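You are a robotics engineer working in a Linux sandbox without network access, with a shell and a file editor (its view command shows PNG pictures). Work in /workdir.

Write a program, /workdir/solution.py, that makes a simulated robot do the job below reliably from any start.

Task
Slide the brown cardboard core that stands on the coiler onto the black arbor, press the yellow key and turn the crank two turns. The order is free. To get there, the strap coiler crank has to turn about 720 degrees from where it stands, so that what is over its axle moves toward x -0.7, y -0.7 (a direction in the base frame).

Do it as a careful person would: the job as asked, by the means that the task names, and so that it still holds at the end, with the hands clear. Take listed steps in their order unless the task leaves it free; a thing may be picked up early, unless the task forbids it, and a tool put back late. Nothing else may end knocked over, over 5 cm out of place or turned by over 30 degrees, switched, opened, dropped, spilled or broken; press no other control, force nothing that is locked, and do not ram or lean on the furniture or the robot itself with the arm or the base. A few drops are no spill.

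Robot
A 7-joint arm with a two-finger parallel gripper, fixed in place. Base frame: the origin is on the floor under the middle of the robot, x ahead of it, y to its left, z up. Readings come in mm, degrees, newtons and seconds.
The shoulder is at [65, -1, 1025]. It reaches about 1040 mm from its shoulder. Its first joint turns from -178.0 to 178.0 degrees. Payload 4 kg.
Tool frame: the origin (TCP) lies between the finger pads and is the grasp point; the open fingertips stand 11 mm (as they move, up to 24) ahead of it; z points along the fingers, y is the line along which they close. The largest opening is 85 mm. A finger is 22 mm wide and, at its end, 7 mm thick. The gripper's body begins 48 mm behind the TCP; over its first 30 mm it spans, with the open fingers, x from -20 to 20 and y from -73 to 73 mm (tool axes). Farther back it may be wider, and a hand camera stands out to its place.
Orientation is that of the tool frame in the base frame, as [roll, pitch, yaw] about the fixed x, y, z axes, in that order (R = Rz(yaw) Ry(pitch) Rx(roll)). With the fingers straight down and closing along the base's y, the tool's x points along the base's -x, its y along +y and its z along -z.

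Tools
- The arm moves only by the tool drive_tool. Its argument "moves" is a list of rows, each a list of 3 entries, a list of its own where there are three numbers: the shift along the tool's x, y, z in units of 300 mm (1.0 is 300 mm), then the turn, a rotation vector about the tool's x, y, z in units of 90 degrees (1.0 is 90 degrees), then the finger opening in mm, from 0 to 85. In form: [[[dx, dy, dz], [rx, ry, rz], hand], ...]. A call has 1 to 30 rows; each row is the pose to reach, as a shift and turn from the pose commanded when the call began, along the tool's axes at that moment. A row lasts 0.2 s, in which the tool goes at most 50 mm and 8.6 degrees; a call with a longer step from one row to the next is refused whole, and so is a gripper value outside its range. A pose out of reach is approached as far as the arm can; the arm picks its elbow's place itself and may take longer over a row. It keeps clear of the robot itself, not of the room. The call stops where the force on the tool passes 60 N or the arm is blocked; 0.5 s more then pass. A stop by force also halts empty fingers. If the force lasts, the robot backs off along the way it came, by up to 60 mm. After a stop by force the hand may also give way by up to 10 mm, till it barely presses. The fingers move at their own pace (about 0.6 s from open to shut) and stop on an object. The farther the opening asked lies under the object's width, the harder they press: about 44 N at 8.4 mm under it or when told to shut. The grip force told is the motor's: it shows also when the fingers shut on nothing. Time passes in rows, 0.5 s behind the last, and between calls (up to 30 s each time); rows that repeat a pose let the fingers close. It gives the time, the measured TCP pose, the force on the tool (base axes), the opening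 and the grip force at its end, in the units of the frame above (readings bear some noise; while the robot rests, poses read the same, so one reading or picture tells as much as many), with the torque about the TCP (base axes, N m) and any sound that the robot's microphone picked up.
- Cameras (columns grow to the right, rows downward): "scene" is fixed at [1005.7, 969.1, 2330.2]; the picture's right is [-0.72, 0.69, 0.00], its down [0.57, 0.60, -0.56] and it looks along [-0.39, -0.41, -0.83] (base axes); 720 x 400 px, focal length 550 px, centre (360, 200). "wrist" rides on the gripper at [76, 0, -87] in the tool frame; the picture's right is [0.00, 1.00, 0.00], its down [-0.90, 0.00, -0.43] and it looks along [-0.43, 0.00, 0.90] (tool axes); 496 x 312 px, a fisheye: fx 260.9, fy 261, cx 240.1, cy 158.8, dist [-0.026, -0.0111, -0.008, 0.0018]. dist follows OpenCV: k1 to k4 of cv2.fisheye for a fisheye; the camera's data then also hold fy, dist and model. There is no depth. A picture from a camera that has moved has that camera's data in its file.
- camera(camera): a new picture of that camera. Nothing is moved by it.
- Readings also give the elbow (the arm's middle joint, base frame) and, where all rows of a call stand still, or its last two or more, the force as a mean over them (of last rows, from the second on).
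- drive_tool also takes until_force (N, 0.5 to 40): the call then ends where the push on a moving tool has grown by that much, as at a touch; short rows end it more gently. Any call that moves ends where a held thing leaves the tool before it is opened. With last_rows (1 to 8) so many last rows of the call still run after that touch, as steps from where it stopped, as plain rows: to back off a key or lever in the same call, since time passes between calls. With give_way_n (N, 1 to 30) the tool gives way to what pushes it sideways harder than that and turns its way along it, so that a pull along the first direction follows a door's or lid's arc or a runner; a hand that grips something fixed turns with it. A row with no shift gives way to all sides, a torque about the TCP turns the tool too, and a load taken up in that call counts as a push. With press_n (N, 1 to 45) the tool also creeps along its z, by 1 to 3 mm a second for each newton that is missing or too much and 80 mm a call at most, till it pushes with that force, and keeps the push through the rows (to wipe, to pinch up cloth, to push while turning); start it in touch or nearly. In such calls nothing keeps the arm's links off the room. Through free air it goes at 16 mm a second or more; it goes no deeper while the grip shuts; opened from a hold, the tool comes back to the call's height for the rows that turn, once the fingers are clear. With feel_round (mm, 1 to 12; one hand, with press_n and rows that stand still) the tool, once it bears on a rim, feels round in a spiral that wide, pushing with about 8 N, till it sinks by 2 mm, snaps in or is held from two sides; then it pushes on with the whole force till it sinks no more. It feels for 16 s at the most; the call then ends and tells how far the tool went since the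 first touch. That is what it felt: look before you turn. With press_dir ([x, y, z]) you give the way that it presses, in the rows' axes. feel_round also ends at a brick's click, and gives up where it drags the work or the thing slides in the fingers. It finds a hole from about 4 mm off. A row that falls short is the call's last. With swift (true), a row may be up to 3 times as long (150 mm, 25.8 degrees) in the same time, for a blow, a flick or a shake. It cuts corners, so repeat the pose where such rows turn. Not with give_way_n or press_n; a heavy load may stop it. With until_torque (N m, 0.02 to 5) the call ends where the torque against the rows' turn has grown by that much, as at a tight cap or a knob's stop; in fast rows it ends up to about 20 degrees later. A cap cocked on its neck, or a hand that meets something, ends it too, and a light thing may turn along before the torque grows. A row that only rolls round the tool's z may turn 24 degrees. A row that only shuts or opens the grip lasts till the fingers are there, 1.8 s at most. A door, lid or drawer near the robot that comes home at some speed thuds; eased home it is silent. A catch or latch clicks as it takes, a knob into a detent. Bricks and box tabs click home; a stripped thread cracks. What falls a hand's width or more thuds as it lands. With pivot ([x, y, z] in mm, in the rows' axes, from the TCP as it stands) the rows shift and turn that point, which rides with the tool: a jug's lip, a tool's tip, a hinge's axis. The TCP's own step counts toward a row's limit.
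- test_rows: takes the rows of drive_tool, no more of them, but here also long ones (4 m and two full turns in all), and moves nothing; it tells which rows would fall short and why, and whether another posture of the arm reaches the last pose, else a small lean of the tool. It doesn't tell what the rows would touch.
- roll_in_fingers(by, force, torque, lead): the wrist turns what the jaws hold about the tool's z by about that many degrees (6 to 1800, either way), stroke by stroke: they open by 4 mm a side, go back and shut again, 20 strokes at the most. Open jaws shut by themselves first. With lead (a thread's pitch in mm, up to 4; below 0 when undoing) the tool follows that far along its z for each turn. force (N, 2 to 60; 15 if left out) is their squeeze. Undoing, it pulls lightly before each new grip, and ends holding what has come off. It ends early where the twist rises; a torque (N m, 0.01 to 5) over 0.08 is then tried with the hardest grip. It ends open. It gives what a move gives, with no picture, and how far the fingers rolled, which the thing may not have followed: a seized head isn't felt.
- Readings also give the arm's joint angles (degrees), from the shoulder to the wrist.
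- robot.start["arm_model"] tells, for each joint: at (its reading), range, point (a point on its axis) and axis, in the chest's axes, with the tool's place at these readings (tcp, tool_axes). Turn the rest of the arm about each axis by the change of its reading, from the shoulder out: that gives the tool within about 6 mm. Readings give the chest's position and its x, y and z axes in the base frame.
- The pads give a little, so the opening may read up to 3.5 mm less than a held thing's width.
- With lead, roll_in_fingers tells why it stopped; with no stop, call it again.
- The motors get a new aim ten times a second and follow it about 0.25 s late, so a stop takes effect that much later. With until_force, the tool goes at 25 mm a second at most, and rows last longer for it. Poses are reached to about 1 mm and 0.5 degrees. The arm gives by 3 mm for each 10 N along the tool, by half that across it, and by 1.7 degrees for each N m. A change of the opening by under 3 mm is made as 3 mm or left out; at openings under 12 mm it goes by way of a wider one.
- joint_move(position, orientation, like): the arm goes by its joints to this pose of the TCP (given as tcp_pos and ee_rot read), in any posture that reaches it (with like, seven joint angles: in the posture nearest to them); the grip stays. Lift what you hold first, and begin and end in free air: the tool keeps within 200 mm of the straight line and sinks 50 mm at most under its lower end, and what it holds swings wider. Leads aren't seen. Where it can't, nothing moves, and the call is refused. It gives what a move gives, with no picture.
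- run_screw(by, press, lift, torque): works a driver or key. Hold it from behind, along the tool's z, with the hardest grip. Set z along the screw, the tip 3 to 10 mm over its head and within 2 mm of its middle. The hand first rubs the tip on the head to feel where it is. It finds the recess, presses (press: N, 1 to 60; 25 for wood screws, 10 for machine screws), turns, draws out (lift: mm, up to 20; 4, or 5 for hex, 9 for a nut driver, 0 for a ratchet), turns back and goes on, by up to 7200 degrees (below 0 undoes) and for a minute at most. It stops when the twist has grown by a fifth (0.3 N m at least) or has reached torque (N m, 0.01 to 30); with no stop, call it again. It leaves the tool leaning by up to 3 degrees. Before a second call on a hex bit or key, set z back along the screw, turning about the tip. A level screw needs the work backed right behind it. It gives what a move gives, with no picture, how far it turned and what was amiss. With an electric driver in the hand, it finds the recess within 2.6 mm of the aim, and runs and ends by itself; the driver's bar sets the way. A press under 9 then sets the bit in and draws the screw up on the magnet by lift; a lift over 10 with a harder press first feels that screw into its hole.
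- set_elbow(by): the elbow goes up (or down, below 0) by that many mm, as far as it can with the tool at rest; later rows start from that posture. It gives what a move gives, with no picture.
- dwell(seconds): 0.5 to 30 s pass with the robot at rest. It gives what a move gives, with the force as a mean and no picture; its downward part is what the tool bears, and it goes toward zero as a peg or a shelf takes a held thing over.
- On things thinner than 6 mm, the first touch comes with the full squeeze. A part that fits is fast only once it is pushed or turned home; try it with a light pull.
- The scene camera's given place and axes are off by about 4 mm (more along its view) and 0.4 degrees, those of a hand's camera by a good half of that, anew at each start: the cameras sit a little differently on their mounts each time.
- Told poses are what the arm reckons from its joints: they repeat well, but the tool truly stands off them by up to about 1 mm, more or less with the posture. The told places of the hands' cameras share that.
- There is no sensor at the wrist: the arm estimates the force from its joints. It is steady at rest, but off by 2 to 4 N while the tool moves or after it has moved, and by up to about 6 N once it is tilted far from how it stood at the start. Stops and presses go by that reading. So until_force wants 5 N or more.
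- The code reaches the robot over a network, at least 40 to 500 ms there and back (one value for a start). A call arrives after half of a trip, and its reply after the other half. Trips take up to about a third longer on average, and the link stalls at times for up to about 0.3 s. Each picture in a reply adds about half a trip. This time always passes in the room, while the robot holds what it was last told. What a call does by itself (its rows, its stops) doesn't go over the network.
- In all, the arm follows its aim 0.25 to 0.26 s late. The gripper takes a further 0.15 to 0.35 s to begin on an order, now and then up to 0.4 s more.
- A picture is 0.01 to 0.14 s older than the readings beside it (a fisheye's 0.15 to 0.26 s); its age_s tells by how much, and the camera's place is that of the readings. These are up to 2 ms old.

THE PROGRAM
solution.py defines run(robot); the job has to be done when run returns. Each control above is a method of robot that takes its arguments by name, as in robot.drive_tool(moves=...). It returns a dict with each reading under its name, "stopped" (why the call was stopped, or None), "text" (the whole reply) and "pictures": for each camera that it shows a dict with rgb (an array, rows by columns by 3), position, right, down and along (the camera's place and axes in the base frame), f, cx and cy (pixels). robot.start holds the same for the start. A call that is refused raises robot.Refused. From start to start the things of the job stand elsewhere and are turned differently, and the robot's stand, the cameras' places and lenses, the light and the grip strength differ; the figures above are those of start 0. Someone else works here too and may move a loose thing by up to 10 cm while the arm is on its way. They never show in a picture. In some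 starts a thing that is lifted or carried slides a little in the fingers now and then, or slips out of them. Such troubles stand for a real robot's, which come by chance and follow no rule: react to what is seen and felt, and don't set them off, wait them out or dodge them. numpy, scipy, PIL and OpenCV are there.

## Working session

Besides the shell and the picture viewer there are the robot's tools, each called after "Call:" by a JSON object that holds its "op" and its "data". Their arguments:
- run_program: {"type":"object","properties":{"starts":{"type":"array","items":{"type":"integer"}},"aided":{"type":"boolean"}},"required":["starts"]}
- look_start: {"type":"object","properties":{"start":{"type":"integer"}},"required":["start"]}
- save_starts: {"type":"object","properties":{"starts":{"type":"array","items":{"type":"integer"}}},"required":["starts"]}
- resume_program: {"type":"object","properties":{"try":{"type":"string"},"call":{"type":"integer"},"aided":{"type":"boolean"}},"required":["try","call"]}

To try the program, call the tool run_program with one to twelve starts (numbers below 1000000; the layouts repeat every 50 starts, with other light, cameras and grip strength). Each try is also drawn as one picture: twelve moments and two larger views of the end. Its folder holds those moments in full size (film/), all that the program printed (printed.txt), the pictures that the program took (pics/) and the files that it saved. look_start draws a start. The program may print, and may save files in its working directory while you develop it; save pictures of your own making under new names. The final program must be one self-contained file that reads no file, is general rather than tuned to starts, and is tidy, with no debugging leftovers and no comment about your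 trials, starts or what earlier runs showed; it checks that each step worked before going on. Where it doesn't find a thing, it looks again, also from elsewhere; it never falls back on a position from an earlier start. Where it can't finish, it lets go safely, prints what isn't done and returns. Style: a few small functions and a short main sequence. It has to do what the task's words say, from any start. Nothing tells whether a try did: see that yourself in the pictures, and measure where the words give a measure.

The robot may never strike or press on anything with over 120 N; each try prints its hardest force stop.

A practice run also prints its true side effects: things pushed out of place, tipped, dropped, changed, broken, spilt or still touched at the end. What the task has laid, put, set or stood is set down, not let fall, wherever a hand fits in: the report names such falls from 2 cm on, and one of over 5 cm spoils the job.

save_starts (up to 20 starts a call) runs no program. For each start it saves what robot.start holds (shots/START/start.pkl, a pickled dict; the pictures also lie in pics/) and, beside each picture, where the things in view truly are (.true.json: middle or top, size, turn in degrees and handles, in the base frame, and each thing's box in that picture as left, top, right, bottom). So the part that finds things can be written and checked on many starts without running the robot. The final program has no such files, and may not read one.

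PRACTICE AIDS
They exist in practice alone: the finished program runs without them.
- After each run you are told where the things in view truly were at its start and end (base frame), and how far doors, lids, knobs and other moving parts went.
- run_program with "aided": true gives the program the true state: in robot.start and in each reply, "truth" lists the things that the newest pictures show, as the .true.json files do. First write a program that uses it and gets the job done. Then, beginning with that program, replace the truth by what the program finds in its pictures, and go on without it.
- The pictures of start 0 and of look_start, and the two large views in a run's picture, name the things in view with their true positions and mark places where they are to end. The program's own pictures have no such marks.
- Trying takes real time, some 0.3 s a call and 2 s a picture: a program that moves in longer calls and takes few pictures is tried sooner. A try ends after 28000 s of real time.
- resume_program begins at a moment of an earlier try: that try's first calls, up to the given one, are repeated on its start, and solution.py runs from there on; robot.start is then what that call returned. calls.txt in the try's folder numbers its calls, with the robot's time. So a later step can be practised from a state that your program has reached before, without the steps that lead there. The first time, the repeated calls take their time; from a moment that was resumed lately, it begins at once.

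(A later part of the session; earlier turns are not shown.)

Call:
{"op": "run_program", "data": {"starts": [25524,26625,27726,28827,29928,30029,31130,32231,33332,34433,35534,36635]}}

```text
start 25524: the program ran to its end; ended at 220 s after 120 calls; force stops 0; side effects: none; picture: runs/026_start25524/film.png
truly, at the start (base frame, mm): card core middle [542.0, 455.0, 935.0], turned -139.0 degrees; coiler arbor end top [318.0, 658.0, 857.0], turned -135.0 degrees; strap coiler zero key middle [434.0, 433.0, 825.0], slid to -0.0 (shut 0.0, open 5.0); strap coiler crank middle [681.0, 294.0, 792.0], turned to 0.0 degrees (shut 0.0, open 360.0)
truly, at the end (base frame, mm): card core middle [318.0, 658.0, 837.0], turned -135.0 degrees; coiler arbor end top [318.0, 658.0, 857.0], turned -135.0 degrees; strap coiler zero key middle [434.0, 433.0, 825.0], slid to -0.0 (shut 0.0, open 5.0); strap coiler crank middle [681.0, 294.0, 792.0], turned to 719.9 degrees (shut 0.0, open 360.0)
truly, parts that move: strap coiler zero key slides from 0 (shut) to 5 (open) mm: -0 at the start, -0 to 5 on the way, -0 at the end; strap coiler crank turns from 0 (shut) to 360 (open) degrees: 0 at the start, -0.1 to 719.9 on the way, 719.9 at the end; strap coiler arbor turns from 0 (shut) to 360 (open) degrees: 0 at the start, 0 to 0 on the way, -0 at the end; strap coiler roll turntable turns from 0 (shut) to 360 (open) degrees: -0 at the start, -0 to 581.7 on the way, 581.7 at the end

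start 26625: the program ran to its end; ended at 220 s after 120 calls; force stops 0; side effects: none; picture: runs/026_start26625/film.png
truly, at the start (base frame, mm): card core middle [665.0, 416.0, 935.0], turned 122.0 degrees; coiler arbor end top [354.0, 693.0, 857.0], turned -135.0 degrees; strap coiler zero key middle [469.0, 469.0, 825.0], slid to -0.0 (shut 0.0, open 5.0); strap coiler crank middle [717.0, 330.0, 792.0], turned to 0.0 degrees (shut 0.0, open 360.0)
truly, at the end (base frame, mm): card core middle [352.0, 696.0, 837.0], turned 45.0 degrees; coiler arbor end top [354.0, 693.0, 857.0], turned -135.0 degrees; strap coiler zero key middle [469.0, 469.0, 825.0], slid to -0.0 (shut 0.0, open 5.0); strap coiler crank middle [717.0, 330.0, 792.0], turned to 719.9 degrees (shut 0.0, open 360.0)
truly, parts that move: strap coiler zero key slides from 0 (shut) to 5 (open) mm: -0 at the start, -0 to 5 on the way, -0 at the end; strap coiler crank turns from 0 (shut) to 360 (open) degrees: 0 at the start, -0.2 to 719.9 on the way, 719.9 at the end; strap coiler arbor turns from 0 (shut) to 360 (open) degrees: 0 at the start, 0 to 0 on the way, -0 at the end; strap coiler roll turntable turns from 0 (shut) to 360 (open) degrees: -0 at the start, -0 to 587.5 on the way, 587.5 at the end

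start 27726: the program ran to its end; ended at 261 s after 120 calls; force stops 0; side effects: none; picture: runs/026_start27726/film.png
truly, at the start (base frame, mm): card core middle [442.0, 496.0, 935.0], turned -1.0 degrees; coiler arbor end top [318.0, 658.0, 857.0], turned -135.0 degrees; strap coiler zero key middle [434.0, 433.0, 825.0], slid to -0.0 (shut 0.0, open 5.0); strap coiler crank middle [681.0, 294.0, 792.0], turned to 0.0 degrees (shut 0.0, open 360.0); strap coiler arbor middle [362.0, 614.0, 840.0], turned to 0.0 degrees (shut 0.0, open 360.0)
truly, at the end (base frame, mm): card core middle [318.0, 658.0, 837.0], turned -135.0 degrees; coiler arbor end top [318.0, 658.0, 857.0], turned -135.0 degrees; strap coiler zero key middle [434.0, 433.0, 825.0], slid to -0.0 (shut 0.0, open 5.0); strap coiler crank middle [681.0, 294.0, 792.0], turned to 719.7 degrees (shut 0.0, open 360.0)
truly, parts that move: strap coiler zero key slides from 0 (shut) to 5 (open) mm: -0 at the start, -0 to 4.5 on the way, -0 at the end; strap coiler crank turns from 0 (shut) to 360 (open) degrees: 0 at the start, 0 to 719.7 on the way, 719.7 at the end; strap coiler arbor turns from 0 (shut) to 360 (open) degrees: 0 at the start, 0 to 0 on the way, -0 at the end; strap coiler roll turntable turns from 0 (shut) to 360 (open) degrees: -0 at the start, -0 to 581.9 on the way, 581.9 at the end

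start 28827: the program ran to its end; ended at 254 s after 117 calls; force stops 0; side effects: none; picture: runs/026_start28827/film.png
truly, at the start (base frame, mm): card core middle [564.0, 462.0, 935.0], turned 137.0 degrees; coiler arbor end top [354.0, 622.0, 857.0], turned -135.0 degrees; strap coiler zero key middle [469.0, 398.0, 825.0], slid to -0.0 (shut 0.0, open 5.0); strap coiler crank middle [717.0, 259.0, 792.0], turned to 0.0 degrees (shut 0.0, open 360.0); strap coiler arbor middle [397.0, 579.0, 840.0], turned to 0.0 degrees (shut 0.0, open 360.0)
truly, at the end (base frame, mm): card core middle [353.0, 622.0, 837.0], turned 45.0 degrees; coiler arbor end top [354.0, 622.0, 857.0], turned -135.0 degrees; strap coiler zero key middle [469.0, 398.0, 825.0], slid to -0.0 (shut 0.0, open 5.0); strap coiler crank middle [717.0, 259.0, 792.0], turned to 720.8 degrees (shut 0.0, open 360.0)
truly, parts that move: strap coiler zero key slides from 0 (shut) to 5 (open) mm: -0 at the start, -0 to 5 on the way, -0 at the end; strap coiler crank turns from 0 (shut) to 360 (open) degrees: 0 at the start, 0 to 720.8 on the way, 720.8 at the end; strap coiler arbor turns from 0 (shut) to 360 (open) degrees: 0 at the start, 0 to 0 on the way, -0 at the end; strap coiler roll turntable turns from 0 (shut) to 360 (open) degrees: -0 at the start, -0 to 579.4 on the way, 579.4 at the end

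start 29928: the program ran to its end; ended at 235 s after 120 calls; force stops 0; side effects: none; picture: runs/026_start29928/film.png
truly, at the start (base frame, mm): card core middle [603.0, 462.0, 935.0], turned -12.0 degrees; coiler arbor end top [354.0, 693.0, 857.0], turned -135.0 degrees; strap coiler zero key middle [469.0, 469.0, 825.0], slid to -0.0 (shut 0.0, open 5.0); strap coiler crank middle [717.0, 330.0, 792.0], turned to 0.0 degrees (shut 0.0, open 360.0)
truly, at the end (base frame, mm): card core middle [354.0, 694.0, 837.0], turned -135.0 degrees; coiler arbor end top [354.0, 693.0, 857.0], turned -135.0 degrees; strap coiler zero key middle [469.0, 469.0, 825.0], slid to -0.0 (shut 0.0, open 5.0); strap coiler crank middle [716.0, 329.0, 792.0], turned to 719.2 degrees (shut 0.0, open 360.0)
truly, parts that move: strap coiler zero key slides from 0 (shut) to 5 (open) mm: -0 at the start, -0 to 5 on the way, -0 at the end; strap coiler crank turns from 0 (shut) to 360 (open) degrees: 0 at the start, 0 to 719.2 on the way, 719.2 at the end; strap coiler arbor turns from 0 (shut) to 360 (open) degrees: 0 at the start, 0 to 0 on the way, -0 at the end; strap coiler roll turntable turns from 0 (shut) to 360 (open) degrees: -0 at the start, -0 to 578.9 on the way, 578.9 at the end

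start 30029: the program ran to its end; ended at 230 s after 133 calls; force stops 0; side effects: none; picture: runs/026_start30029/film.png
truly, at the start (base frame, mm): card core middle [461.0, 484.0, 935.0], turned 104.0 degrees; coiler arbor end top [248.0, 658.0, 857.0], turned -135.0 degrees; strap coiler zero key middle [363.0, 433.0, 825.0], slid to -0.0 (shut 0.0, open 5.0); strap coiler crank middle [611.0, 294.0, 792.0], turned to 0.0 degrees (shut 0.0, open 360.0)
truly, at the end (base frame, mm): card core middle [246.0, 660.0, 837.0], turned 45.0 degrees; coiler arbor end top [248.0, 658.0, 857.0], turned -135.0 degrees; strap coiler zero key middle [363.0, 433.0, 825.0], slid to -0.0 (shut 0.0, open 5.0); strap coiler crank middle [610.0, 294.0, 792.0], turned to 719.3 degrees (shut 0.0, open 360.0)
truly, parts that move: strap coiler zero key slides from 0 (shut) to 5 (open) mm: -0 at the start, -0 to 5 on the way, -0 at the end; strap coiler crank turns from 0 (shut) to 360 (open) degrees: 0 at the start, -0.1 to 719.3 on the way, 719.3 at the end; strap coiler arbor turns from 0 (shut) to 360 (open) degrees: 0 at the start, 0 to 0 on the way, -0 at the end; strap coiler roll turntable turns from 0 (shut) to 360 (open) degrees: -0 at the start, -0 to 577 on the way, 577 at the end

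start 31130: the program ran to its end; ended at 224 s after 120 calls; force stops 0; side effects: none; picture: runs/026_start31130/film.png
truly, at the start (base frame, mm): card core middle [634.0, 382.0, 935.0], turned 147.0 degrees; coiler arbor end top [354.0, 693.0, 857.0], turned -135.0 degrees; strap coiler zero key middle [469.0, 469.0, 825.0], slid to -0.0 (shut 0.0, open 5.0); strap coiler crank middle [717.0, 330.0, 792.0], turned to 0.0 degrees (shut 0.0, open 360.0)
truly, at the end (base frame, mm): card core middle [350.0, 697.0, 837.0], turned 45.0 degrees; coiler arbor end top [354.0, 693.0, 857.0], turned -135.0 degrees; strap coiler zero key middle [469.0, 469.0, 825.0], slid to -0.0 (shut 0.0, open 5.0); strap coiler crank middle [717.0, 330.0, 792.0], turned to 720.3 degrees (shut 0.0, open 360.0)
truly, parts that move: strap coiler zero key slides from 0 (shut) to 5 (open) mm: -0 at the start, -0 to 5 on the way, -0 at the end; strap coiler crank turns from 0 (shut) to 360 (open) degrees: 0 at the start, 0 to 720.3 on the way, 720.3 at the end; strap coiler arbor turns from 0 (shut) to 360 (open) degrees: 0 at the start, 0 to 0 on the way, -0 at the end; strap coiler roll turntable turns from 0 (shut) to 360 (open) degrees: -0 at the start, -0 to 584.1 on the way, 584.1 at the end

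start 32231: the program ran to its end; ended at 242 s after 117 calls; force stops 0; side effects: none; picture: runs/026_start32231/film.png
truly, at the start (base frame, mm): card core middle [467.0, 557.0, 935.0], turned 117.0 degrees; coiler arbor end top [318.0, 658.0, 857.0], turned -135.0 degrees; strap coiler zero key middle [434.0, 433.0, 825.0], slid to -0.0 (shut 0.0, open 5.0); strap coiler crank middle [681.0, 294.0, 792.0], turned to 0.0 degrees (shut 0.0, open 360.0)
truly, at the end (base frame, mm): card core middle [318.0, 658.0, 837.0], turned 45.0 degrees; coiler arbor end top [318.0, 658.0, 857.0], turned -135.0 degrees; strap coiler zero key middle [434.0, 433.0, 825.0], slid to -0.0 (shut 0.0, open 5.0); strap coiler crank middle [680.0, 293.0, 792.0], turned to 718.1 degrees (shut 0.0, open 360.0)
truly, parts that move: strap coiler zero key slides from 0 (shut) to 5 (open) mm: -0 at the start, -0 to 5 on the way, -0 at the end; strap coiler crank turns from 0 (shut) to 360 (open) degrees: 0 at the start, -0.2 to 718.1 on the way, 718.1 at the end; strap coiler arbor turns from 0 (shut) to 360 (open) degrees: 0 at the start, 0 to 0 on the way, -0 at the end; strap coiler roll turntable turns from 0 (shut) to 360 (open) degrees: -0 at the start, -0 to 584.8 on the way, 584.8 at the end

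start 33332: the program ran to its end; ended at 224 s after 120 calls; force stops 0; side effects: none; picture: runs/026_start33332/film.png
truly, at the start (base frame, mm): card core middle [583.0, 465.0, 935.0], turned -137.0 degrees; coiler arbor end top [318.0, 658.0, 857.0], turned -135.0 degrees; strap coiler zero key middle [434.0, 433.0, 825.0], slid to -0.0 (shut 0.0, open 5.0); strap coiler crank middle [681.0, 294.0, 792.0], turned to 0.0 degrees (shut 0.0, open 360.0)
truly, at the end (base frame, mm): card core middle [318.0, 658.0, 837.0], turned -135.0 degrees; coiler arbor end top [318.0, 658.0, 857.0], turned -135.0 degrees; strap coiler zero key middle [434.0, 433.0, 825.0], slid to -0.0 (shut 0.0, open 5.0); strap coiler crank middle [681.0, 294.0, 792.0], turned to 719.1 degrees (shut 0.0, open 360.0)
truly, parts that move: strap coiler zero key slides from 0 (shut) to 5 (open) mm: -0 at the start, -0 to 4.9 on the way, -0 at the end; strap coiler crank turns from 0 (shut) to 360 (open) degrees: 0 at the start, -0.1 to 719.1 on the way, 719.1 at the end; strap coiler arbor turns from 0 (shut) to 360 (open) degrees: 0 at the start, 0 to 0 on the way, -0 at the end; strap coiler roll turntable turns from 0 (shut) to 360 (open) degrees: -0 at the start, -0 to 587.5 on the way, 587.5 at the end

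start 34433: the program ran to its end; ended at 263 s after 120 calls; force stops 0; side effects: none; picture: runs/026_start34433/film.png
truly, at the start (base frame, mm): card core middle [569.0, 428.0, 935.0], turned 119.0 degrees; coiler arbor end top [318.0, 658.0, 857.0], turned -135.0 degrees; strap coiler zero key middle [434.0, 433.0, 825.0], slid to -0.0 (shut 0.0, open 5.0); strap coiler crank middle [681.0, 294.0, 792.0], turned to 0.0 degrees (shut 0.0, open 360.0)
truly, at the end (base frame, mm): card core middle [318.0, 658.0, 837.0], turned 45.0 degrees; strap coiler zero key middle [434.0, 433.0, 825.0], slid to -0.0 (shut 0.0, open 5.0); strap coiler crank middle [681.0, 294.0, 792.0], turned to 719.5 degrees (shut 0.0, open 360.0)
truly, parts that move: strap coiler zero key slides from 0 (shut) to 5 (open) mm: -0 at the start, -0 to 5 on the way, -0 at the end; strap coiler crank turns from 0 (shut) to 360 (open) degrees: 0 at the start, 0 to 719.5 on the way, 719.5 at the end; strap coiler arbor turns from 0 (shut) to 360 (open) degrees: 0 at the start, 0 to 0 on the way, -0 at the end; strap coiler roll turntable turns from 0 (shut) to 360 (open) degrees: -0 at the start, -0 to 583.6 on the way, 583.6 at the end

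start 35534: the program ran to its end; ended at 221 s after 120 calls; force stops 0; side effects: none; picture: runs/026_start35534/film.png
truly, at the start (base frame, mm): card core middle [645.0, 386.0, 935.0], turned -10.0 degrees; coiler arbor end top [318.0, 658.0, 857.0], turned -135.0 degrees; strap coiler zero key middle [434.0, 433.0, 825.0], slid to -0.0 (shut 0.0, open 5.0); strap coiler crank middle [681.0, 294.0, 792.0], turned to 0.0 degrees (shut 0.0, open 360.0)
truly, at the end (base frame, mm): card core middle [319.0, 658.0, 837.0], turned -135.0 degrees; coiler arbor end top [318.0, 658.0, 857.0], turned -135.0 degrees; strap coiler zero key middle [434.0, 433.0, 825.0], slid to -0.0 (shut 0.0, open 5.0); strap coiler crank middle [680.0, 293.0, 792.0], turned to 718.3 degrees (shut 0.0, open 360.0)
truly, parts that move: strap coiler zero key slides from 0 (shut) to 5 (open) mm: -0 at the start, -0 to 5 on the way, -0 at the end; strap coiler crank turns from 0 (shut) to 360 (open) degrees: 0 at the start, 0 to 718.3 on the way, 718.3 at the end; strap coiler arbor turns from 0 (shut) to 360 (open) degrees: 0 at the start, 0 to 0 on the way, -0 at the end; strap coiler roll turntable turns from 0 (shut) to 360 (open) degrees: -0 at the start, -0 to 583.6 on the way, 583.6 at the end

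start 36635: the program ran to its end; ended at 250 s after 120 calls; force stops 0; side effects: none; picture: runs/026_start36635/film.png
truly, at the start (base frame, mm): card core middle [606.0, 469.0, 935.0], turned 121.0 degrees; coiler arbor end top [354.0, 693.0, 857.0], turned -135.0 degrees; strap coiler zero key middle [469.0, 469.0, 825.0], slid to -0.0 (shut 0.0, open 5.0); strap coiler crank middle [717.0, 330.0, 792.0], turned to 0.0 degrees (shut 0.0, open 360.0)
truly, at the end (base frame, mm): card core middle [353.0, 693.0, 837.0], turned 45.0 degrees; coiler arbor end top [354.0, 693.0, 857.0], turned -135.0 degrees; strap coiler zero key middle [469.0, 469.0, 825.0], slid to -0.0 (shut 0.0, open 5.0); strap coiler crank middle [717.0, 330.0, 792.0], turned to 720.5 degrees (shut 0.0, open 360.0)
truly, parts that move: strap coiler zero key slides from 0 (shut) to 5 (open) mm: -0 at the start, -0 to 5 on the way, -0 at the end; strap coiler crank turns from 0 (shut) to 360 (open) degrees: 0 at the start, 0 to 720.5 on the way, 720.5 at the end; strap coiler arbor turns from 0 (shut) to 360 (open) degrees: 0 at the start, 0 to 0 on the way, -0 at the end; strap coiler roll turntable turns from 0 (shut) to 360 (open) degrees: -0 at the start, -0 to 584 on the way, 584 at the end
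```

```bash
cd /workdir && echo "printed:"; cat runs/02[1236]_start*/printed.txt; for d in runs/02[1236]_start*; do n=$(grep -c . $d/calls.txt); [ $n -gt 120 ] && echo $d $n; done; python3 - <<'E'
from PIL import Image, ImageDraw
import glob
W=Image.new('RGB',(1488,1170))
def row(d,y0,sl):
    f=sorted(glob.glob(d+'/pics/*wrist.png'))[sl]
    for k,x in enumerate(f):
        im=Image.open(x).convert('RGB').resize((372,234)); ImageDraw.Draw(im).text((4,4),d[-5:]+' '+x[-13:-10],fill='yellow')
        W.paste(im,(372*(k%4),y0+234*(k//4)))
row('runs/026_start30029',0,slice(2,-3))
row('runs/022_start10009',702,slice(2,-3))
W.save('dev/z30029.png')
E
head -50 runs/026_start30029/calls.txt | awk '{printf "%s:%s %s; ", $1,$2,$4}'
```

```text
printed:
runs/021_start45 130
runs/022_start10009 121
runs/026_start30029 133
1:8.6 joint_move; 2:9.5 drive_tool; 3:10.3 drive_tool; 4:10.4 camera; 5:20.5 joint_move; 6:21.5 drive_tool; 7:22.2 drive_tool; 8:22.3 camera; 9:23.8 drive_tool; 10:24.5 drive_tool; 11:24.7 camera; 12:26.8 drive_tool; 13:27.5 drive_tool; 14:27.6 camera; 15:31.8 drive_tool; 16:33.4 drive_tool; 17:34.6 drive_tool; 18:36.7 drive_tool; 19:40.2 drive_tool; 20:41.4 drive_tool; 21:42.2 drive_tool; 22:42.2 camera; 23:44.3 drive_tool; 24:45.1 drive_tool; 25:45.2 camera; 26:47.1 drive_tool; 27:47.8 drive_tool; 28:47.9 camera; 29:49.8 drive_tool; 30:54.8 drive_tool; 31:56.0 drive_tool; 32:57.6 drive_tool; 33:58.7 drive_tool; 34:59.5 drive_tool; 35:59.6 camera; 36:60.6 drive_tool; 37:65.0 drive_tool; 38:66.2 drive_tool; 39:67.1 drive_tool; 40:69.4 drive_tool; 41:70.6 drive_tool; 42:72.2 drive_tool; 43:73.1 drive_tool; 44:73.9 drive_tool; 45:73.9 camera; 46:75.8 drive_tool; 47:80.9 joint_move; 48:81.8 drive_tool; 49:83.8 drive_tool; 50:85.6 drive_tool; 
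```

View /workdir/dev/z30029.png

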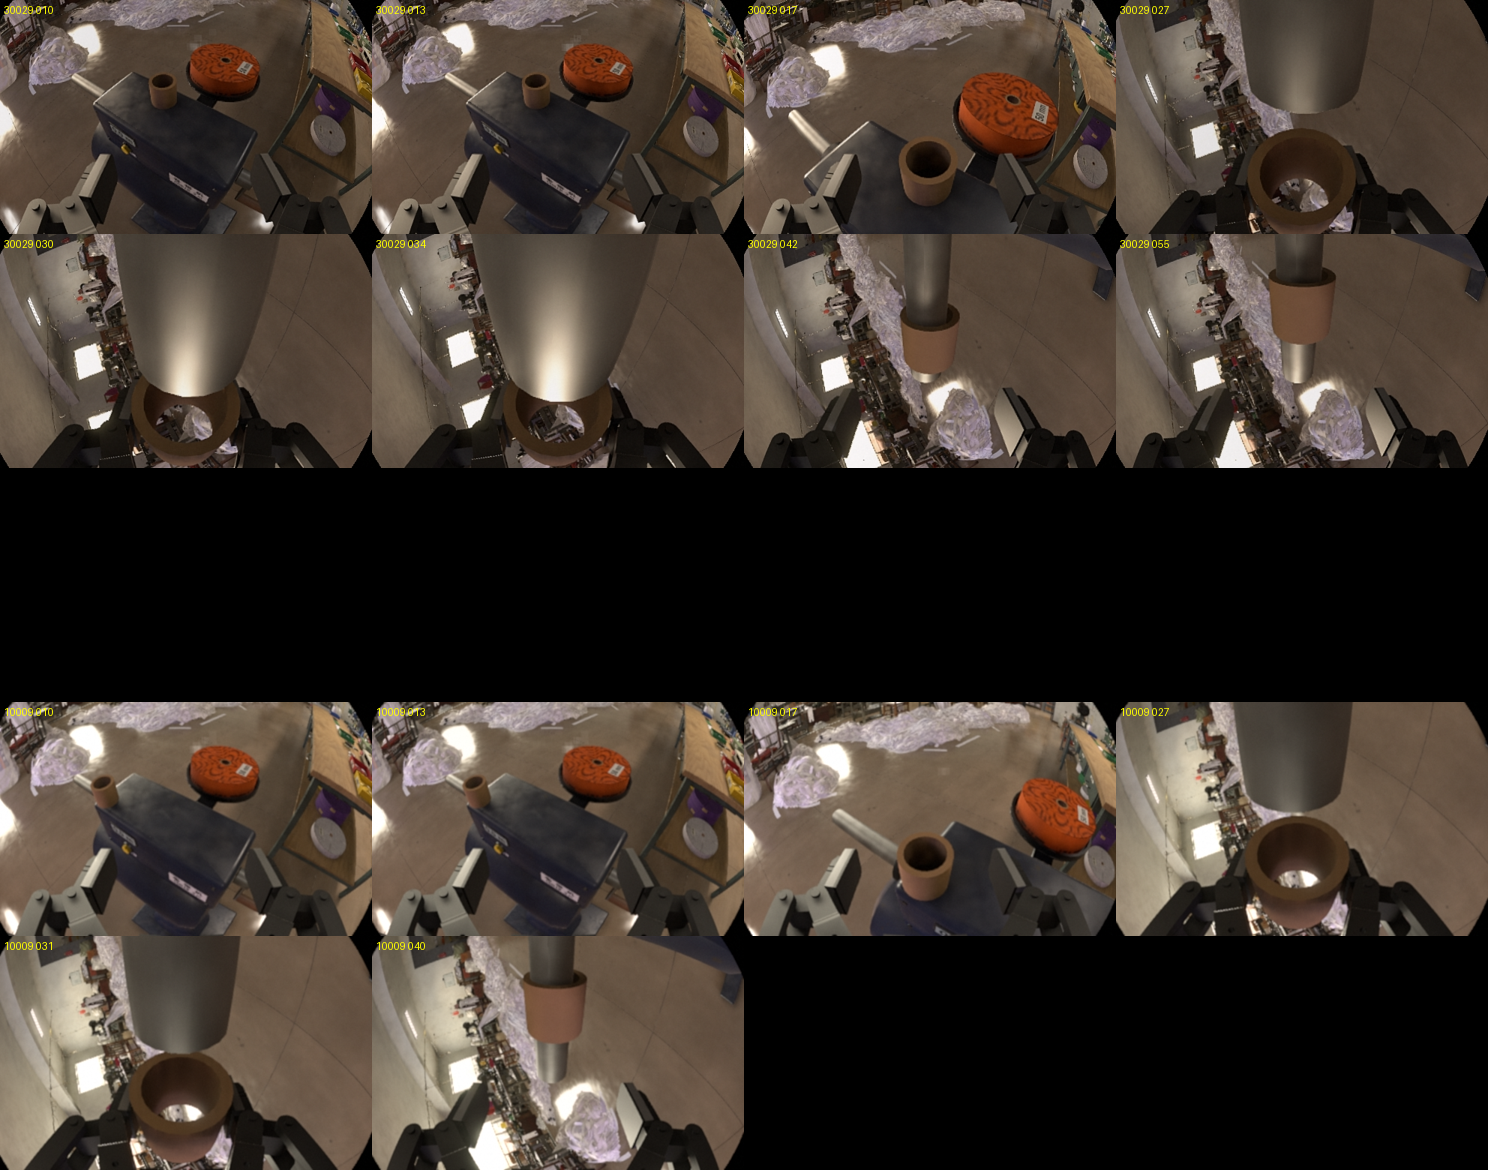

